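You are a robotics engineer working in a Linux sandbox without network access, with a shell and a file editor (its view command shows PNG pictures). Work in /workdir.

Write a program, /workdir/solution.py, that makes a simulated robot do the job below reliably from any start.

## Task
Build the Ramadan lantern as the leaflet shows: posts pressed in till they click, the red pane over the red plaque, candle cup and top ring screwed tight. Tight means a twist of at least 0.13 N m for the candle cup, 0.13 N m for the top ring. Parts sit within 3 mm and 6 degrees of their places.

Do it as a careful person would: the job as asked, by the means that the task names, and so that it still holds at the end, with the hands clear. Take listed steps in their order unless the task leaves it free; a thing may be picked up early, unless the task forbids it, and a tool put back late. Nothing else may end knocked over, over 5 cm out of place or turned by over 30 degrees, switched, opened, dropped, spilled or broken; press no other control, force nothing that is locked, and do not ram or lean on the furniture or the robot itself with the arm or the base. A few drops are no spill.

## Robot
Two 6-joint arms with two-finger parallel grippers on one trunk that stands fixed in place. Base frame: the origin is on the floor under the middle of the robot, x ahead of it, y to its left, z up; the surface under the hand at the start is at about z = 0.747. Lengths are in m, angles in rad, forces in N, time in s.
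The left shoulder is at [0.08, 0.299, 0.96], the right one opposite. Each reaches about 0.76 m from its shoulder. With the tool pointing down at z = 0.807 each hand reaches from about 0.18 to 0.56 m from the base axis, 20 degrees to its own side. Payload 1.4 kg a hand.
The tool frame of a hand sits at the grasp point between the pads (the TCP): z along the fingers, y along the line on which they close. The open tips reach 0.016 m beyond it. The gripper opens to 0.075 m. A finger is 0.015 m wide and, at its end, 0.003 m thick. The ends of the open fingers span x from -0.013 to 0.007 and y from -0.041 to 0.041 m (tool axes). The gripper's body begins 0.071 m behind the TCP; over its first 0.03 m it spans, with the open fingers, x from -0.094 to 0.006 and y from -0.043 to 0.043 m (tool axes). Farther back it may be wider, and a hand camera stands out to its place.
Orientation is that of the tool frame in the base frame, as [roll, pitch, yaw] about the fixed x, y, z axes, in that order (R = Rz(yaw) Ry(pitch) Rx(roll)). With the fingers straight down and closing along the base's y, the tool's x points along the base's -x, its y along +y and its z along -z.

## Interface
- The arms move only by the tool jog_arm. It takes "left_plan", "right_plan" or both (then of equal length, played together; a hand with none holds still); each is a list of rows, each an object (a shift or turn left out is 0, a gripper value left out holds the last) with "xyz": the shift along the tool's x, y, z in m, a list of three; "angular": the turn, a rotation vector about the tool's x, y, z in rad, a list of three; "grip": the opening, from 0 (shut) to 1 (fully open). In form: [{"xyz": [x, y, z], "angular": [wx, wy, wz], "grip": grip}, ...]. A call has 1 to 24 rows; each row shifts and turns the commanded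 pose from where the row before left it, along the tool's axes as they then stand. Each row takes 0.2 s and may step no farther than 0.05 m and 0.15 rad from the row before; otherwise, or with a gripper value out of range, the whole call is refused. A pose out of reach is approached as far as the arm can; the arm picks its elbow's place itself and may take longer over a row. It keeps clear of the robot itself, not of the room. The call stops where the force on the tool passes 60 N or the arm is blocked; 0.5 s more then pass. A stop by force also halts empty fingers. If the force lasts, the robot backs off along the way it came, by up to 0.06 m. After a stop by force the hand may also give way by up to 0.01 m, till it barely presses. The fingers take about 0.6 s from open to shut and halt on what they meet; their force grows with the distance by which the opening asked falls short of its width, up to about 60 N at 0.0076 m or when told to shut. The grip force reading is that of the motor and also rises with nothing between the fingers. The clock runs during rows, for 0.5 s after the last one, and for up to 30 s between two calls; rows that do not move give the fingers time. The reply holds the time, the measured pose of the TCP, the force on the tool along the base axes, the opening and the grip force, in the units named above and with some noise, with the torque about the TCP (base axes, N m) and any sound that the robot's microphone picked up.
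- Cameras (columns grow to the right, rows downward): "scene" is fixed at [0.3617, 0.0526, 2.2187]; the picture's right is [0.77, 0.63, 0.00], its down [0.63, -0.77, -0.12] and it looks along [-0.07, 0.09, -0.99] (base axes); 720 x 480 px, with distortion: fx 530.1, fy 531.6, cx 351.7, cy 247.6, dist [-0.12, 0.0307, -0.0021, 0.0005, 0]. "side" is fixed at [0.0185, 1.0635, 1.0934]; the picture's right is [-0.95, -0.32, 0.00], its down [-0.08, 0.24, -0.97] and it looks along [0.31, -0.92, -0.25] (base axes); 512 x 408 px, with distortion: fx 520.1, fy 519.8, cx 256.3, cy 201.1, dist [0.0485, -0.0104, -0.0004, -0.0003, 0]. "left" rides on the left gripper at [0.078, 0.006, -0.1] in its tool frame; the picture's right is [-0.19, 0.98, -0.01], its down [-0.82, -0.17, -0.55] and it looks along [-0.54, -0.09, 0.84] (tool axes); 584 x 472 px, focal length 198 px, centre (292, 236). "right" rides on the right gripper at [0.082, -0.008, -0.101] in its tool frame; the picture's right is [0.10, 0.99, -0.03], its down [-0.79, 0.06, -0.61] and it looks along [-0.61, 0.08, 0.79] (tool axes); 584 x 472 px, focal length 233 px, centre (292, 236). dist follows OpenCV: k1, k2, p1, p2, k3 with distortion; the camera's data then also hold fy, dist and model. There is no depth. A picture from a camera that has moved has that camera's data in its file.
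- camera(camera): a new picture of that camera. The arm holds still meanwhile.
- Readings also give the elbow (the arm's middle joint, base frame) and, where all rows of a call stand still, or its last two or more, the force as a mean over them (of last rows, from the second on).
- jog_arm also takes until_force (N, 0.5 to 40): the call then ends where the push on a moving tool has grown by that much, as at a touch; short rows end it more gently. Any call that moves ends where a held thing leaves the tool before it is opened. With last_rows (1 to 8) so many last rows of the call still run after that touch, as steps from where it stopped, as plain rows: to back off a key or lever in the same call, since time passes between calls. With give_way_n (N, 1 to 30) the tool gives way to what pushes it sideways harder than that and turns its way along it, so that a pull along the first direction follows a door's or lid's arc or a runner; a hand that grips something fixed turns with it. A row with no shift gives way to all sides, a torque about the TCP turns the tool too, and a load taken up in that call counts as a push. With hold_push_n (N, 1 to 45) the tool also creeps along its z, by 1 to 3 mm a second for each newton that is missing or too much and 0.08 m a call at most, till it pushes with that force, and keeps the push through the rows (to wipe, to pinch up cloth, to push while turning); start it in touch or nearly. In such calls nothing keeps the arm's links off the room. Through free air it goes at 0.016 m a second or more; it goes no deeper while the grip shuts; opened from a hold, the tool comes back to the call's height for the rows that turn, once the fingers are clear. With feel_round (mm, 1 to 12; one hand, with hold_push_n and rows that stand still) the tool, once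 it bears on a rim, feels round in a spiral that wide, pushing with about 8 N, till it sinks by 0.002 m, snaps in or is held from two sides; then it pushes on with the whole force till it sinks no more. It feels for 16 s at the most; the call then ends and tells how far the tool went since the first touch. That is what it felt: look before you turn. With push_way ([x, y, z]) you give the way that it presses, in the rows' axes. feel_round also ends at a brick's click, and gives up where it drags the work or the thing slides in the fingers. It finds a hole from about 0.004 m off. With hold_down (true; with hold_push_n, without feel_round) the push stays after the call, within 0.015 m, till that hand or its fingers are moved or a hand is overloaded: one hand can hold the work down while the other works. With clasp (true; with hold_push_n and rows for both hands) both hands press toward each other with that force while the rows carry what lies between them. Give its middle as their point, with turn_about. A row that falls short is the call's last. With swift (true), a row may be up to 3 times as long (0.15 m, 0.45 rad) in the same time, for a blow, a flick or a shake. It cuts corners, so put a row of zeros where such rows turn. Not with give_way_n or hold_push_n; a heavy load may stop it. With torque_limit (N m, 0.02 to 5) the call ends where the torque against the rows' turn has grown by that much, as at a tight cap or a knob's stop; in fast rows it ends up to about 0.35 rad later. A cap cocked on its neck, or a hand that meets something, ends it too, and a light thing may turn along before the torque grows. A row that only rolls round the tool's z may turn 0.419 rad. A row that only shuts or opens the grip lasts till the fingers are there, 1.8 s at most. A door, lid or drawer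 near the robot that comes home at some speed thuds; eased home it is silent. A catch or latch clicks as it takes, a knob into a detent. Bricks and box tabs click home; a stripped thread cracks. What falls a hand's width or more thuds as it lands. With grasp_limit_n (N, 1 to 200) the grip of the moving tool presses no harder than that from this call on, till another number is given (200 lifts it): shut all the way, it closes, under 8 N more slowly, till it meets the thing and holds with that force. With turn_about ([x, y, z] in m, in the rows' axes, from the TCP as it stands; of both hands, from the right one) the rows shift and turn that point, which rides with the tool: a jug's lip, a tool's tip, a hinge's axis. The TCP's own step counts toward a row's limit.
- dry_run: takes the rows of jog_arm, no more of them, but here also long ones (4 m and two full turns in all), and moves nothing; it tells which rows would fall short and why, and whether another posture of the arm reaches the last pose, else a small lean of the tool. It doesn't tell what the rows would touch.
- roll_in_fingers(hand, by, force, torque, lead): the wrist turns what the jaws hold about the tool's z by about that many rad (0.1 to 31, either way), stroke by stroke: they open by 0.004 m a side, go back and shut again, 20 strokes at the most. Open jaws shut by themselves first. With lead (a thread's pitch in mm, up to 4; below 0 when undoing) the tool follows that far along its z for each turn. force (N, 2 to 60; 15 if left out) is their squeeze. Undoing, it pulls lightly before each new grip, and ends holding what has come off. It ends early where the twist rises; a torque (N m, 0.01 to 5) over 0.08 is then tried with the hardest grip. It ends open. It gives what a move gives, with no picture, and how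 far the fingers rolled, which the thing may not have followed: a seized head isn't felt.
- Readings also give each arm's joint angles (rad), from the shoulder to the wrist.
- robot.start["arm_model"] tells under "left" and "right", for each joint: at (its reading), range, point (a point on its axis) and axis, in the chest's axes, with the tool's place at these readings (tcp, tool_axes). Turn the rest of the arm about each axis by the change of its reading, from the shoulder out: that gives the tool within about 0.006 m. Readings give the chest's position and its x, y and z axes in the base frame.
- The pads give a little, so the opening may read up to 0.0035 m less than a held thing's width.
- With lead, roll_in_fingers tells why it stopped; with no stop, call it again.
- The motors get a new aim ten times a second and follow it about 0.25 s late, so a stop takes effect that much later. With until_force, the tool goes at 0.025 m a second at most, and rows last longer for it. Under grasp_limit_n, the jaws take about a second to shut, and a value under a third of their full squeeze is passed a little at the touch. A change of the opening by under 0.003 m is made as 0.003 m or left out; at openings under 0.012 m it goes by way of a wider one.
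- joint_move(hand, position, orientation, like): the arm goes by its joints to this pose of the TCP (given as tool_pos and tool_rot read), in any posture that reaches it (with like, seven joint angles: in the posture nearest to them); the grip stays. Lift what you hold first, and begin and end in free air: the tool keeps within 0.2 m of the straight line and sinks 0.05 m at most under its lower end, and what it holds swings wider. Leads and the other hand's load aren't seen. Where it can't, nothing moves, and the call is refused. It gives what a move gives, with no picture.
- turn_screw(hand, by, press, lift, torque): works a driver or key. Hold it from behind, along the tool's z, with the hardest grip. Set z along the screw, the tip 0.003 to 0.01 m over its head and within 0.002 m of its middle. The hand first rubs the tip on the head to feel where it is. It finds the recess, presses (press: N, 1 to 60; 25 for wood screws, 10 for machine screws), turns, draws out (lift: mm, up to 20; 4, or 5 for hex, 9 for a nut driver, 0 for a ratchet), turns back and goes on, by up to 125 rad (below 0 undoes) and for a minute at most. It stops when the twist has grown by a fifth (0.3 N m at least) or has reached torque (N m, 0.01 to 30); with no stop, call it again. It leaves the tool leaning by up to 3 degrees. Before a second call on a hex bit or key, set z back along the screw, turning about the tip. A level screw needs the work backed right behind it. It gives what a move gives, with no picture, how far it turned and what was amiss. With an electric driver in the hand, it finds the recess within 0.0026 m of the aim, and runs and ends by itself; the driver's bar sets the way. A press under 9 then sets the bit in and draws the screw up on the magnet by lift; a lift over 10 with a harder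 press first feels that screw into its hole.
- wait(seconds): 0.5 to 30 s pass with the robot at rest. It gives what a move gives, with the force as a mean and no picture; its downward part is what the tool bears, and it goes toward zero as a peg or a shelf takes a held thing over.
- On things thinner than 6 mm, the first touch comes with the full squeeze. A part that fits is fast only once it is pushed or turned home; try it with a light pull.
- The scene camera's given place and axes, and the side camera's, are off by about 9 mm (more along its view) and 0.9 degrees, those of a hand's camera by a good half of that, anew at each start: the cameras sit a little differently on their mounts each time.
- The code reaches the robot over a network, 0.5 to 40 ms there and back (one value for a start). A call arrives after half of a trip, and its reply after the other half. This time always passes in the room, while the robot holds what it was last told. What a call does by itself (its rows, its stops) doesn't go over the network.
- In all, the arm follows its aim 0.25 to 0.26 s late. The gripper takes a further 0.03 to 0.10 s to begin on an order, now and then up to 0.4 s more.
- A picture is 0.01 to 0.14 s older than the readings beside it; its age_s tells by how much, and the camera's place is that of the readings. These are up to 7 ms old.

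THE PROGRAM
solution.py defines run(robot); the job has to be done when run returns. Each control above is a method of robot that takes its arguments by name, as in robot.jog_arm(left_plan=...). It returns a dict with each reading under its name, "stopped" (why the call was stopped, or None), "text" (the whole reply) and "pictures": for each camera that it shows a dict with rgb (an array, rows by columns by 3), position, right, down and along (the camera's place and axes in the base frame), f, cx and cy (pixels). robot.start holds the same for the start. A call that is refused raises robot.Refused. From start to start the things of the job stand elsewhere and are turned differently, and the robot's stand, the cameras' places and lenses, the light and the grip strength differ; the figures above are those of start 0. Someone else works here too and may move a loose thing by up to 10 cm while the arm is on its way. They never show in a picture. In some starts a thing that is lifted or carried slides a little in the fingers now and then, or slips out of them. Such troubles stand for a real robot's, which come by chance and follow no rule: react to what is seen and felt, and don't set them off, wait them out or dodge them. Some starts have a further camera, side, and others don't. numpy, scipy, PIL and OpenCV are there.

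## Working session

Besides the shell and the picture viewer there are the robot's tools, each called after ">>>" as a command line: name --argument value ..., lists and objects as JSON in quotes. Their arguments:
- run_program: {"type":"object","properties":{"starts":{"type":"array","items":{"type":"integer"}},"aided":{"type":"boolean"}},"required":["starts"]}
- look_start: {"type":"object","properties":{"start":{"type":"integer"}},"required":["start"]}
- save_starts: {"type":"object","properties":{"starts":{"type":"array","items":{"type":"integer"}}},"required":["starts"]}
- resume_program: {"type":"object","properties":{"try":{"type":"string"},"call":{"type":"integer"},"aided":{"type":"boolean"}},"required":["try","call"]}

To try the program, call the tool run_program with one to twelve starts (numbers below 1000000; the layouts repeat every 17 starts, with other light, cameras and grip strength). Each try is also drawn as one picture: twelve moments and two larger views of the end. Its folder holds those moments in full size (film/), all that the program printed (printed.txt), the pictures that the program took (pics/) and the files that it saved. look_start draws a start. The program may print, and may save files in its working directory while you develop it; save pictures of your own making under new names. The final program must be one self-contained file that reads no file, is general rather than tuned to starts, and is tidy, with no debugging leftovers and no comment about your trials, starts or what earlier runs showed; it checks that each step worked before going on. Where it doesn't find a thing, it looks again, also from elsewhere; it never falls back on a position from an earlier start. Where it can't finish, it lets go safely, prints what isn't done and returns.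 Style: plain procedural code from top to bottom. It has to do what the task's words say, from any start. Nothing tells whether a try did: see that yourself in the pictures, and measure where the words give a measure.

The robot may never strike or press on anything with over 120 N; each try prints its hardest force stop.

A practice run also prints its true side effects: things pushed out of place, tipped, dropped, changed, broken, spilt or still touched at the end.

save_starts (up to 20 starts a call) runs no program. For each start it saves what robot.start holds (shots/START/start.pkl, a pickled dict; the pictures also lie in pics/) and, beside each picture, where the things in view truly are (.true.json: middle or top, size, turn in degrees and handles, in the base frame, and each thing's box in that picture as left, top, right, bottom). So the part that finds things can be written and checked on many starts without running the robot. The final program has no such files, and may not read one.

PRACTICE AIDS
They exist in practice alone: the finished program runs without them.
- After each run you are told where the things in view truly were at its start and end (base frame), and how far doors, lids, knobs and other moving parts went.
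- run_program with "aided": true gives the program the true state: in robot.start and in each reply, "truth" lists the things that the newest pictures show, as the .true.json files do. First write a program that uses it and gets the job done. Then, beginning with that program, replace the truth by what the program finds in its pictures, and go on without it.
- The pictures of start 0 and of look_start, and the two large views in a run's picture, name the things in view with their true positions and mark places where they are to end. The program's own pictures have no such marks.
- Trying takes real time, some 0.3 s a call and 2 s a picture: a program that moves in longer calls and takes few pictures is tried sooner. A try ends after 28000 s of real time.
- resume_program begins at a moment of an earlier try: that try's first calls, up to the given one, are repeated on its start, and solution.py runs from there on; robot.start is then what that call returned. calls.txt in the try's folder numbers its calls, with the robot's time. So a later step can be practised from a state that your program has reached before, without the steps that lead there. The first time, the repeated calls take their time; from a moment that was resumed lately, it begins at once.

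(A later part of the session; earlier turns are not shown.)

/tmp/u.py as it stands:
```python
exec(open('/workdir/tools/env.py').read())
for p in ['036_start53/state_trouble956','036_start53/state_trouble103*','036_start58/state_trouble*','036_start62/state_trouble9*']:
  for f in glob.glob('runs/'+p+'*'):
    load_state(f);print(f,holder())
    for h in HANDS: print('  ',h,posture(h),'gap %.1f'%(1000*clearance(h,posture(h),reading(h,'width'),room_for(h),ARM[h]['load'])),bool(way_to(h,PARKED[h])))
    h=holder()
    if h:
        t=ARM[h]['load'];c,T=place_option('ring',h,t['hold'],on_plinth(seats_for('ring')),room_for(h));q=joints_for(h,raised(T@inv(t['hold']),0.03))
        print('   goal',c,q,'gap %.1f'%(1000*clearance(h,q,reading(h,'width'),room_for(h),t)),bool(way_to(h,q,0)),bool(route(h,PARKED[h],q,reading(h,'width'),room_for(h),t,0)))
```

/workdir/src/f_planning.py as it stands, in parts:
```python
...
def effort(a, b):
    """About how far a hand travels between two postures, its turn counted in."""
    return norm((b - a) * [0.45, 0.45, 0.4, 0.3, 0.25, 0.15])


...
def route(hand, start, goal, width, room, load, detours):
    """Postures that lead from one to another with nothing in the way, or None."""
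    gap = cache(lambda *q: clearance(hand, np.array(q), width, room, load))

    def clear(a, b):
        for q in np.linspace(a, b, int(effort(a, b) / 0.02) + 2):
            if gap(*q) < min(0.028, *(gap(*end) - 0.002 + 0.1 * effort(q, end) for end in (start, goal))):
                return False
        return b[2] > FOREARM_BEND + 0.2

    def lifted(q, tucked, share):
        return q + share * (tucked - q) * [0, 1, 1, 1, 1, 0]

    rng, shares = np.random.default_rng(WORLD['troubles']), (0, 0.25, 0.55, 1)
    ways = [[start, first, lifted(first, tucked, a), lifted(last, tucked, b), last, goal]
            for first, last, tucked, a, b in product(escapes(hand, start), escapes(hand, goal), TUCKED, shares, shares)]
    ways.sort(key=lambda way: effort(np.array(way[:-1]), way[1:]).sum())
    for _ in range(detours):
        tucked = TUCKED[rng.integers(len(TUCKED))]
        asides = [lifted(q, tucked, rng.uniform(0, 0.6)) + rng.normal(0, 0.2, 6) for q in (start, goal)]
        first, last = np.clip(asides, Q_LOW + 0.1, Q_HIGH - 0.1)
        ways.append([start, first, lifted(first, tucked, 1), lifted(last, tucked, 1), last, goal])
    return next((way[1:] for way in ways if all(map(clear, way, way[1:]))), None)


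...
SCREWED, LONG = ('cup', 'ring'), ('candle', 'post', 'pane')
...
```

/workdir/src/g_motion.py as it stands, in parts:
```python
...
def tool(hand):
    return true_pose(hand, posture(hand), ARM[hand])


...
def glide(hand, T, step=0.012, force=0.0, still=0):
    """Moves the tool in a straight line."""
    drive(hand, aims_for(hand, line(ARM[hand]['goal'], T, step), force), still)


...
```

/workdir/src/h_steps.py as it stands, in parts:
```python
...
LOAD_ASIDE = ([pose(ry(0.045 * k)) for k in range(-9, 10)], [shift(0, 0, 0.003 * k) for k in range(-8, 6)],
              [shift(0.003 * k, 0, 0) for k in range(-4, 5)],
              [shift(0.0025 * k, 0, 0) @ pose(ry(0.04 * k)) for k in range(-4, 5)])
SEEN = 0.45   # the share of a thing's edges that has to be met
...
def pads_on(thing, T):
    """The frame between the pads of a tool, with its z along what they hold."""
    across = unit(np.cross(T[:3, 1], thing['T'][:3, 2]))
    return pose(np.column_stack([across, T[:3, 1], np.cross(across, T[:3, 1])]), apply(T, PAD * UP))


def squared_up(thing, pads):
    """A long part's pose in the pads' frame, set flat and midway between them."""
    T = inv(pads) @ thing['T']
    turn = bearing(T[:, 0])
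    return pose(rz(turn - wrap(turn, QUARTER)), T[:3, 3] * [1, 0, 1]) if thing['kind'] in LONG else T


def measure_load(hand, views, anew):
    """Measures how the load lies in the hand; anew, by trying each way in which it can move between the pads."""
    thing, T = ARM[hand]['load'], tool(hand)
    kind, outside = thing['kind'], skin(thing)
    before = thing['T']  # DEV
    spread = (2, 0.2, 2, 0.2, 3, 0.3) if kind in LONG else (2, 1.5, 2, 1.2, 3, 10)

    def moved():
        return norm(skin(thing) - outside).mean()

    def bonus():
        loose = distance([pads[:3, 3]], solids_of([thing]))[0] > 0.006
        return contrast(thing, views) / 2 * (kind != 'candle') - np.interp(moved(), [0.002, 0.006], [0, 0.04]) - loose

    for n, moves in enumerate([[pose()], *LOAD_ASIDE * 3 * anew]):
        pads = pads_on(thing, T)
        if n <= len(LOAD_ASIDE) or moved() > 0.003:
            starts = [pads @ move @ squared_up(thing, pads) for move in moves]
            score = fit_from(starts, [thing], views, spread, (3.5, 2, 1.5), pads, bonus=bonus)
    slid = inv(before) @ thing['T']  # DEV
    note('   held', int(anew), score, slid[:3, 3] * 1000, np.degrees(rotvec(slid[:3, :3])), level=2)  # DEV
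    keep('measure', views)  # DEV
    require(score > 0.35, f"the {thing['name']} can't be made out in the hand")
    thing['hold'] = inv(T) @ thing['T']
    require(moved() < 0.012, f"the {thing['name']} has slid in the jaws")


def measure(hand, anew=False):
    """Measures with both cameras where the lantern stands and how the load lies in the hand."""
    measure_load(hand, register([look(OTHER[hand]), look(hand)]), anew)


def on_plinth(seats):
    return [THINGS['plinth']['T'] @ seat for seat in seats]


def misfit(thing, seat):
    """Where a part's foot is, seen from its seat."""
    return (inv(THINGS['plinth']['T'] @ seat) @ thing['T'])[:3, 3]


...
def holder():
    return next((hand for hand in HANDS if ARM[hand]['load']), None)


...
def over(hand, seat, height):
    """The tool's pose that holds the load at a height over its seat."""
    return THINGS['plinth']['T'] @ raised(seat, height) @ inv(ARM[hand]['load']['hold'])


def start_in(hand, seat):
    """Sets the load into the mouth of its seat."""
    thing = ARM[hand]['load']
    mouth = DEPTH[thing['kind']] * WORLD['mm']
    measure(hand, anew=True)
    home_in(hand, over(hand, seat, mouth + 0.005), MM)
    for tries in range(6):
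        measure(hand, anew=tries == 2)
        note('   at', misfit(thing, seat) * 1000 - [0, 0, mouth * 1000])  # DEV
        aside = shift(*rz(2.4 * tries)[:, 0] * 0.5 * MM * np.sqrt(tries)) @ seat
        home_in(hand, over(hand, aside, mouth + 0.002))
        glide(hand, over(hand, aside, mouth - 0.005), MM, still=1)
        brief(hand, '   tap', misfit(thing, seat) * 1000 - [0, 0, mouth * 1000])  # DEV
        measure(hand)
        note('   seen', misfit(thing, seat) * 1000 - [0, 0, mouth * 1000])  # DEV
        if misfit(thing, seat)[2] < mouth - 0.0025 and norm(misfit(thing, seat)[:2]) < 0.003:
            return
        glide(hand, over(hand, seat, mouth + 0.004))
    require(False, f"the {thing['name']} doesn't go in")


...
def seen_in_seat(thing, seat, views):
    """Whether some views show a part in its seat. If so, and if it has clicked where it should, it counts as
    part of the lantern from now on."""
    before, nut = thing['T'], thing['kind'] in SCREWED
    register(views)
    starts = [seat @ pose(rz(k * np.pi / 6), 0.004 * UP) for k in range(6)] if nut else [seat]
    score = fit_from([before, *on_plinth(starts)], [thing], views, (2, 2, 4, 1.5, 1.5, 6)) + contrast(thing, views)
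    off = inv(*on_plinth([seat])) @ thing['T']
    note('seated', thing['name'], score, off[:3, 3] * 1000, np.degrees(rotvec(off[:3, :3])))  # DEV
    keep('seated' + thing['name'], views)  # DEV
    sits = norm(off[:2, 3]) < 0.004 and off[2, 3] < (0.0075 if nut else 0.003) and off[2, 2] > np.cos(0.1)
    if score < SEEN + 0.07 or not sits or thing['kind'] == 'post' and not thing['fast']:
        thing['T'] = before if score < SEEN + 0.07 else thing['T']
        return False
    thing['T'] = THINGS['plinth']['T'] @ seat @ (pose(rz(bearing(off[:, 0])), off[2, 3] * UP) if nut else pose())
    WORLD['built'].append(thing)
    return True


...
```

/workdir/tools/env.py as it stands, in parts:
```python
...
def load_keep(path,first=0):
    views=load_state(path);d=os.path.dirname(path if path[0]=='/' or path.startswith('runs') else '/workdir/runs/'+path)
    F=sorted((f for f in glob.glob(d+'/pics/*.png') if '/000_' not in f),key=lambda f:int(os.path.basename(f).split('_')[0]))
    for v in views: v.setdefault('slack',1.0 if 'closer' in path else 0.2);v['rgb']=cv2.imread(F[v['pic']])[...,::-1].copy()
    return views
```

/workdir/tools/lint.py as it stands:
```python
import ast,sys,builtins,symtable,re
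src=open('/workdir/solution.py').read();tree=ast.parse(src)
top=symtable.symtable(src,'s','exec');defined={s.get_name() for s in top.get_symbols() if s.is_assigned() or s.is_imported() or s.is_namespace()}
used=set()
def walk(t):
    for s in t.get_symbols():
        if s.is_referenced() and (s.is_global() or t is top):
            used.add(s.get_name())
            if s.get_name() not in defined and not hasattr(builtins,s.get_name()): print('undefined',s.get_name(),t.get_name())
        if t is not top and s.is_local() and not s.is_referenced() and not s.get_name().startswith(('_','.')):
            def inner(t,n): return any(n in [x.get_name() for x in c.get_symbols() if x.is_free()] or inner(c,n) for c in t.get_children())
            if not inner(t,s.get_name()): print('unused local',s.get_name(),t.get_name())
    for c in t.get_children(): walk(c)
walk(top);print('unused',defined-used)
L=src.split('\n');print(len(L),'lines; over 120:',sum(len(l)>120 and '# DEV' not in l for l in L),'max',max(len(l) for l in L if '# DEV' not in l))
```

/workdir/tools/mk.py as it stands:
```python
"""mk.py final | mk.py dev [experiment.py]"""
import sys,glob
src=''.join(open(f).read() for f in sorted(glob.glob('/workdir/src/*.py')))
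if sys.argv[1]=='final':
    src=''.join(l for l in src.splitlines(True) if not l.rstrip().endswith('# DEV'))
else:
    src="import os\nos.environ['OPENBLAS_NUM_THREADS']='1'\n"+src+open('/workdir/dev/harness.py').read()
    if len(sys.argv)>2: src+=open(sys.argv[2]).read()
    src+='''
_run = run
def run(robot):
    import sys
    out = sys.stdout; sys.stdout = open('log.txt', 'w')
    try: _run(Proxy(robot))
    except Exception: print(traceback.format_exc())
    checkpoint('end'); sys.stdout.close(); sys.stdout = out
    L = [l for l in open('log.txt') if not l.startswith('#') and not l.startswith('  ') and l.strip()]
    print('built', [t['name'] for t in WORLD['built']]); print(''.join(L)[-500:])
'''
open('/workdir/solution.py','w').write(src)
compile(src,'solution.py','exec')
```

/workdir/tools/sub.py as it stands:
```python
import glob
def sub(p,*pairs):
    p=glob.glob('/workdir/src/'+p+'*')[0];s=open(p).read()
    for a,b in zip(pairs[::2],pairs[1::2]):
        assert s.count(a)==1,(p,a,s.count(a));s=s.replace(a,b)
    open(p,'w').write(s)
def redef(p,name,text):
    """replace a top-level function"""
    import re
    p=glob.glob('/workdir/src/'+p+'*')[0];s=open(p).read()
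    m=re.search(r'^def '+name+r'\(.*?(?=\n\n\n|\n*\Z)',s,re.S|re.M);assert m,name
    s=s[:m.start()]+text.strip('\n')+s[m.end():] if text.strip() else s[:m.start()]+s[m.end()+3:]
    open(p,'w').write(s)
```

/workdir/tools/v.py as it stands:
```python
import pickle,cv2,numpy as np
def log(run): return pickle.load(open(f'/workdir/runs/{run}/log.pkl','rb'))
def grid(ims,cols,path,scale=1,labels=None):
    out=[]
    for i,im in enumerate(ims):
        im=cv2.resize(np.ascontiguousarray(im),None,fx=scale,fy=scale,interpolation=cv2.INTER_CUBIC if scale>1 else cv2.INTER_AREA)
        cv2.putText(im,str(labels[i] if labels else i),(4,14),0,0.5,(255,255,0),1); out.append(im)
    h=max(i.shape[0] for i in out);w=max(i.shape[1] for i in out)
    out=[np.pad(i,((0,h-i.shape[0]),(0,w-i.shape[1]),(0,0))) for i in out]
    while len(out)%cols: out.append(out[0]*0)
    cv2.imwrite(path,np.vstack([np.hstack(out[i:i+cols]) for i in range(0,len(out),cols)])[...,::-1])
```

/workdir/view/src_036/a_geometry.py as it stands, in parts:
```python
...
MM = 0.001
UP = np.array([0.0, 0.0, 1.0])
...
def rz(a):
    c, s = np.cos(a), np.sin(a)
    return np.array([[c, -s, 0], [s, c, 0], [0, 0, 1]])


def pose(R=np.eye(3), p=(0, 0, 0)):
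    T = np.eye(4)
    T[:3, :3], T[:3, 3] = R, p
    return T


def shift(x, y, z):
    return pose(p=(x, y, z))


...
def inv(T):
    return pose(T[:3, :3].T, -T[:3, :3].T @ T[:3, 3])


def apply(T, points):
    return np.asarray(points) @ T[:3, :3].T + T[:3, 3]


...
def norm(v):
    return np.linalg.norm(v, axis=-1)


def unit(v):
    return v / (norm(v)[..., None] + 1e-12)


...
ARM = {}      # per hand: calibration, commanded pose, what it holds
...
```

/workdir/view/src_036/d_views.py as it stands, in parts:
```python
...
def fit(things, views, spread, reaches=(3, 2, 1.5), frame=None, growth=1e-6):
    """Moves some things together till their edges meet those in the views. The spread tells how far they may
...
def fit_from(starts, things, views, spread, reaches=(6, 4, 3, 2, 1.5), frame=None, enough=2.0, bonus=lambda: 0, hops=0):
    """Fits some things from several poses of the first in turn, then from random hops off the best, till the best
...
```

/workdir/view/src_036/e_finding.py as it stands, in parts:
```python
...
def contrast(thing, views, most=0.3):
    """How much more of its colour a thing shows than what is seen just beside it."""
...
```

```bash
cd /workdir && cat > /tmp/e.py <<'EOF'
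import sys;sys.path.insert(0,'/workdir/tools')
from sub import *
sub('f_','''    def clear(a, b):
        for q in np.linspace(a, b, int(effort(a, b) / 0.02) + 2):
            if gap(*q) < min(0.028, *(gap(*end) - 0.002 + 0.1 * effort(q, end) for end in (start, goal))):
''','''    def clear(a, b, widening):
        for q in np.linspace(a, b, int(effort(a, b) / 0.02) + 2):
            if gap(*q) < min(0.028, *(gap(*end) - 0.002 + widening(effort(q, end)) for end in (start, goal))):
''','''    return next((way[1:] for way in ways if all(map(clear, way, way[1:]))), None)
''','''    for widening, way in product([lambda far: 0.1 * far, lambda far: 0.1 * far ** 2 - 0.002], ways):
        if all(clear(a, b, widening) for a, b in zip(way, way[1:])):
            return way[1:]
    return None
''','''    """Postures that lead from one to another with nothing in the way, or None."""''','''    """Postures that lead from one to another with nothing in the way, or None. The gap round the arm has to widen
    with the distance from the ends, quickly if it can."""''')
sub('h_','''    for n, moves in enumerate([[pose()], *LOAD_ASIDE * 3 * anew]):
        pads = pads_on(thing, T)
        if n <= len(LOAD_ASIDE) or moved() > 0.003:
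''','''    pads = pads_on(thing, T)
    sight = unit(apply(inv(pads), thing['T'][:3, 3]) - apply(inv(pads) @ T, ARM[hand]['mount'][:3, 3]))
    for n, moves in enumerate([[shift(*0.003 * k * sight) for k in range(-2, 3)], *LOAD_ASIDE * 3 * anew]):
        pads = pads_on(thing, T)
        if n <= len(LOAD_ASIDE) or moved() > 0.003:
''','''    """Measures how the load lies in the hand; anew, by trying each way in which it can move between the pads."""''',
'''    """Measures how the load lies in the hand. Tries it nearer to the hand's camera and farther off, and, when
    measuring anew, each way in which it can move between the pads."""''',
'''        glide(hand, over(hand, aside, mouth - 0.005), MM, still=1)
''','''        glide(hand, over(hand, aside, mouth - 0.0055), MM, still=1)
''','''        if misfit(thing, seat)[2] < mouth - 0.0025 and norm(misfit(thing, seat)[:2]) < 0.003:
''','''        if norm(misfit(thing, seat)[:2]) < min(0.003, mouth - 0.002 - misfit(thing, seat)[2]):
''','''    starts = [seat @ pose(rz(k * np.pi / 6), 0.004 * UP) for k in range(6)] if nut else [seat]
    score = fit_from([before, *on_plinth(starts)], [thing], views, (2, 2, 4, 1.5, 1.5, 6)) + contrast(thing, views)
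''','''    starts = on_plinth([seat @ pose(rz(k * np.pi / 6), 0.004 * UP) for k in range(6)] if nut else [seat])
    if thing['kind'] == 'pane':
        score = fit_from(starts, [thing], views, (0.1, 0.4, 3, 0.1, 0.1, 0.3), (4, 3, 2, 1.5))
    else:
        score = fit_from([before, *starts], [thing], views, (2, 2, 4, 1.5, 1.5, 6))
    score += max(contrast(thing, views), 0)
''','''    if score < SEEN + 0.07 or not sits or thing['kind'] == 'post' and not thing['fast']:
        thing['T'] = before if score < SEEN + 0.07 else thing['T']
''','''    if score < 0.56 or not sits or thing['kind'] == 'post' and not thing['fast']:
        thing['T'] = before if score < 0.56 else thing['T']
''')
EOF
python3 /tmp/e.py; python3 /tmp/u.py | grep goal;  grep -h "seated" runs/03[56]*/log.txt | grep -v "red\|green\|blue\|yellow" | sed 's/\[/ /g;s/\]/ /g;s/post /post/' | awk '{if ($5*$5+$6*$6>4 || $7*$7>3 && $3!="cup" && $3!="ring" || $4<0.75) print}'; grep -h "seen\|== over" runs/03[56]*/log.txt | sed 's/\[/ /g;s/\]/ /g' | awk '/over/{if(l!="" && m<2.3)print n,l; n=$3;l="";next}{l=$0;m=-$5-sqrt($3*$3+$4*$4)}'
```

```text
   goal 1.551691339994054 [-0.74  0.07  2.64 -1.1  -0.25  0.  ] gap 19.3 True True
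   goal 1.6948213946238733 [ 0.87 -0.12  2.72 -1.02  0.26 -0.04] gap 17.3 True True
   goal 1.6948213946238733 [ 0.87 -0.12  2.72 -1.02  0.26 -0.04] gap 17.3 True True
#573 seated post2 0.723   0.61  0.36 -0.21    0.22 -0.02  0.13 
#396 seated candle 0.659  0.2  0.16 1.19    0.28 -0.33 -0.07 
#995 seated ring 0.294  -2.09  1.51  3.21     1.88  -1.18 118.21 
#1006 seated ring 0.372  -0.3  -1.25  4.13   -0.52 -1.77 23.37 
#356 seated candle 0.574  0.32 0.51 0.87   0.73 0.27 0.04 
#781 seated roof 0.915  1.18 1.76 0.39   0.73 0.49 0.13 
#360 seated candle 0.687  0.02 0.1  0.38    0.   -0.01  0.01 
overcandle: #348    seen   0.75 -0.19 -2.95 
overpost #395    seen  -0.39 -0.69 -2.97 
overpost #449    seen   0.31  1.12 -3.43 
overring: #903    seen   1.63 -2.42  1.03 
overcup: #126    seen   0.24  0.72 -2.81 
overpost #458    seen  -0.8  -0.46 -2.79 
overroof: #822    seen   0.29 -0.92 -2.78 
overcup: #199    seen   0.12  1.14 -1.7  
overcandle: #458    seen  -0.49  0.05 -2.71 
overpost #439    seen  -0.33 -1.09 -3.41 
overgreen: #608    seen  -2.38 -0.49 -2.67 
overgreen: #681    seen  -1.28 -2.08 -1.57 
overgreen: #762    seen   0.17 -1.62 -2.4  
overgreen: #793    seen  -1.4  -1.03 -3.07 
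overgreen: #893    seen  -1.24  1.01 -3.43 
overyellow: #959    seen  -0.31 -2.15 -2.5  
overcup: #145    seen  -0.41 -0.37 -2.74 
overpost #383    seen   0.34  1.33 -2.85 
overpost #536    seen   0.99  0.47 -2.55 
overblue: #687    seen   1.54 -2.97 -5.58 
overring: #989    seen  -1.4   0.79 -2.66 
overpost #534    seen   0.18  0.47 -2.72 
overpost #584    seen  -0.05  0.94 -2.6  
overgreen: #634    seen  -0.68 -0.3  -2.65 
overblue: #593    seen  -0.    1.73 -3.53 
overyellow: #643    seen   0.53  0.24 -2.6  
overred: #809    seen  -4.81 -4.62  0.42 
overred: #832    seen  -0.61  0.65 -2.71 
overroof: #886    seen  -0.71 -0.78 -3.27 
overpost #509    seen   1.11  0.18 -3.06 
overyellow: #700    seen  -0.07 -2.81 -3.2  
overcandle: #327    seen   0.   -0.24 -2.53 
overpost #418    seen  -0.2   0.55 -2.79 
overpost #402    seen   0.21 -0.92 -3.09 
overcandle: #360    seen  -0.56  0.4  -2.93 
overgreen: #690    seen   1.51 -2.34 -0.26 
```

```bash
cd /workdir && grep -h "heard" runs/03[56]*/log.txt | sed 's/.*heard//' | sort | uniq -c; cat > tools/u15.py <<'EOF'
exec(open('/workdir/tools/env.py').read())
def keep(*a): pass
part=int(sys.argv[1]);rows={};tt=[]
for f in sorted(glob.glob('runs/036*/keep_*measure.pkl'))[part::2]:
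    views=load_keep(f)
    if len(views)!=2: continue
    hand=holder();t=ARM[hand]['load'];T=t['T'];G=tool(hand);pads=pads_on(t,G)
    t['T']=pads@squared_up(t,pads);s0=fit([t],views,(2,0.2,2,0.2,3,0.3) if t['kind'] in LONG else (2,1.5,2,1.2,3,10),(3.5,2,1.5),pads)[0];T=t['T'];t0=time.time()
    try: measure_load(hand,views,False)
    except RuntimeError as e: pass
    tt.append(time.time()-t0);err=(t['T']-T)[:3,3]*1000
    rows.setdefault(t['kind'],[]).append(norm(err)>1.5)
    if norm(err)>1.5: print(f[14:-12],t['name'],err.round(1),round(s0,2),round(fit([t],views,(.01,)*6,(1.5,))[0],2))
print({k:f'{sum(r)}/{len(r)}' for k,r in rows.items()},'time',np.mean(tt))
EOF
timeout 500 python3 tools/u15.py 0 > /tmp/a.txt & timeout 500 python3 tools/u15.py 1 > /tmp/b.txt; wait; sort /tmp/a.txt /tmp/b.txt
```

```text
     68 ': 'snap'}
      1 ': 'thud', 'stopped in row 10 (left hand)': 'the held thing left the tool; the commanded pose is now the measured one'}
      1 ': 'thud'}
51/keep_0726 blue [-0.6  0.1 -3.5] 0.6 0.72
51/keep_0729 blue [-0.5  0.  -2.9] 0.49 0.61
52/keep_0342 candle [0.6 0.6 1.5] 0.61 0.59
52/keep_0800 green [ 0.3 -0.1  3.4] 0.69 0.69
52/keep_0804 green [ 0.3 -0.1 -2.2] 0.65 0.69
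52/keep_1000 blue [ 0.5 -2.8  0.1] 0.73 0.76
53/keep_0682 blue [-0.1 -0.   1.6] 0.67 0.76
53/keep_0697 blue [-0.1  0.7  1.9] 0.76 0.79
53/keep_0976 ring [ 0.8 -3.   2.8] 0.6 0.65
53/keep_0979 ring [ 0.7 -2.   1.4] 0.54 0.65
53/keep_0989 ring [ 1.1 -2.8  2.3] 0.52 0.73
53/keep_1063 ring [-1.5 -0.  -1.2] 0.59 0.67
53/keep_1075 ring [-2.9  0.6 -2.9] 0.66 0.69
55/keep_0575 post 3 [0.4 0.1 2.7] 0.53 0.68
56/keep_0487 post 1 [-0.   0.1  2. ] 0.76 0.73
56/keep_0503 post 1 [-0.  -0.5 -3.8] 0.71 0.77
57/keep_0737 red [-1.4  0.3  2.1] 0.75 0.76
57/keep_0832 red [ 0.1 -0.2 -3.2] 0.78 0.77
59/keep_0805 red [-0.2 -1.2 -1.7] 0.69 0.69
62/keep_0675 yellow [-0.1  0.5  1.7] 0.82 0.84
62/keep_0838 red [-1.4  1.9 -0.3] 0.64 0.87
62/keep_0841 red [-1.9  3.  -0.6] 0.64 0.83
62/keep_0845 red [-1.9  3.  -0.2] 0.59 0.85
71/keep_0965 roof [ 0.3 -0.2 -1.9] 0.53 0.43
{'cup': '0/16', 'candle': '0/25', 'post': '1/89', 'pane': '5/133', 'roof': '1/14', 'ring': '3/24'} time 0.19346168508561346
{'cup': '0/22', 'candle': '1/19', 'post': '2/91', 'pane': '9/132', 'roof': '0/19', 'ring': '2/18'} time 0.1953340915350423
```

```bash
cd /workdir && python3 tools/mk.py dev && python3 tools/lint.py | grep -v "unused local" && cp -r src view/src_037
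```

```text
unused {'restore'}
2246 lines; over 120: 31 max 208
```

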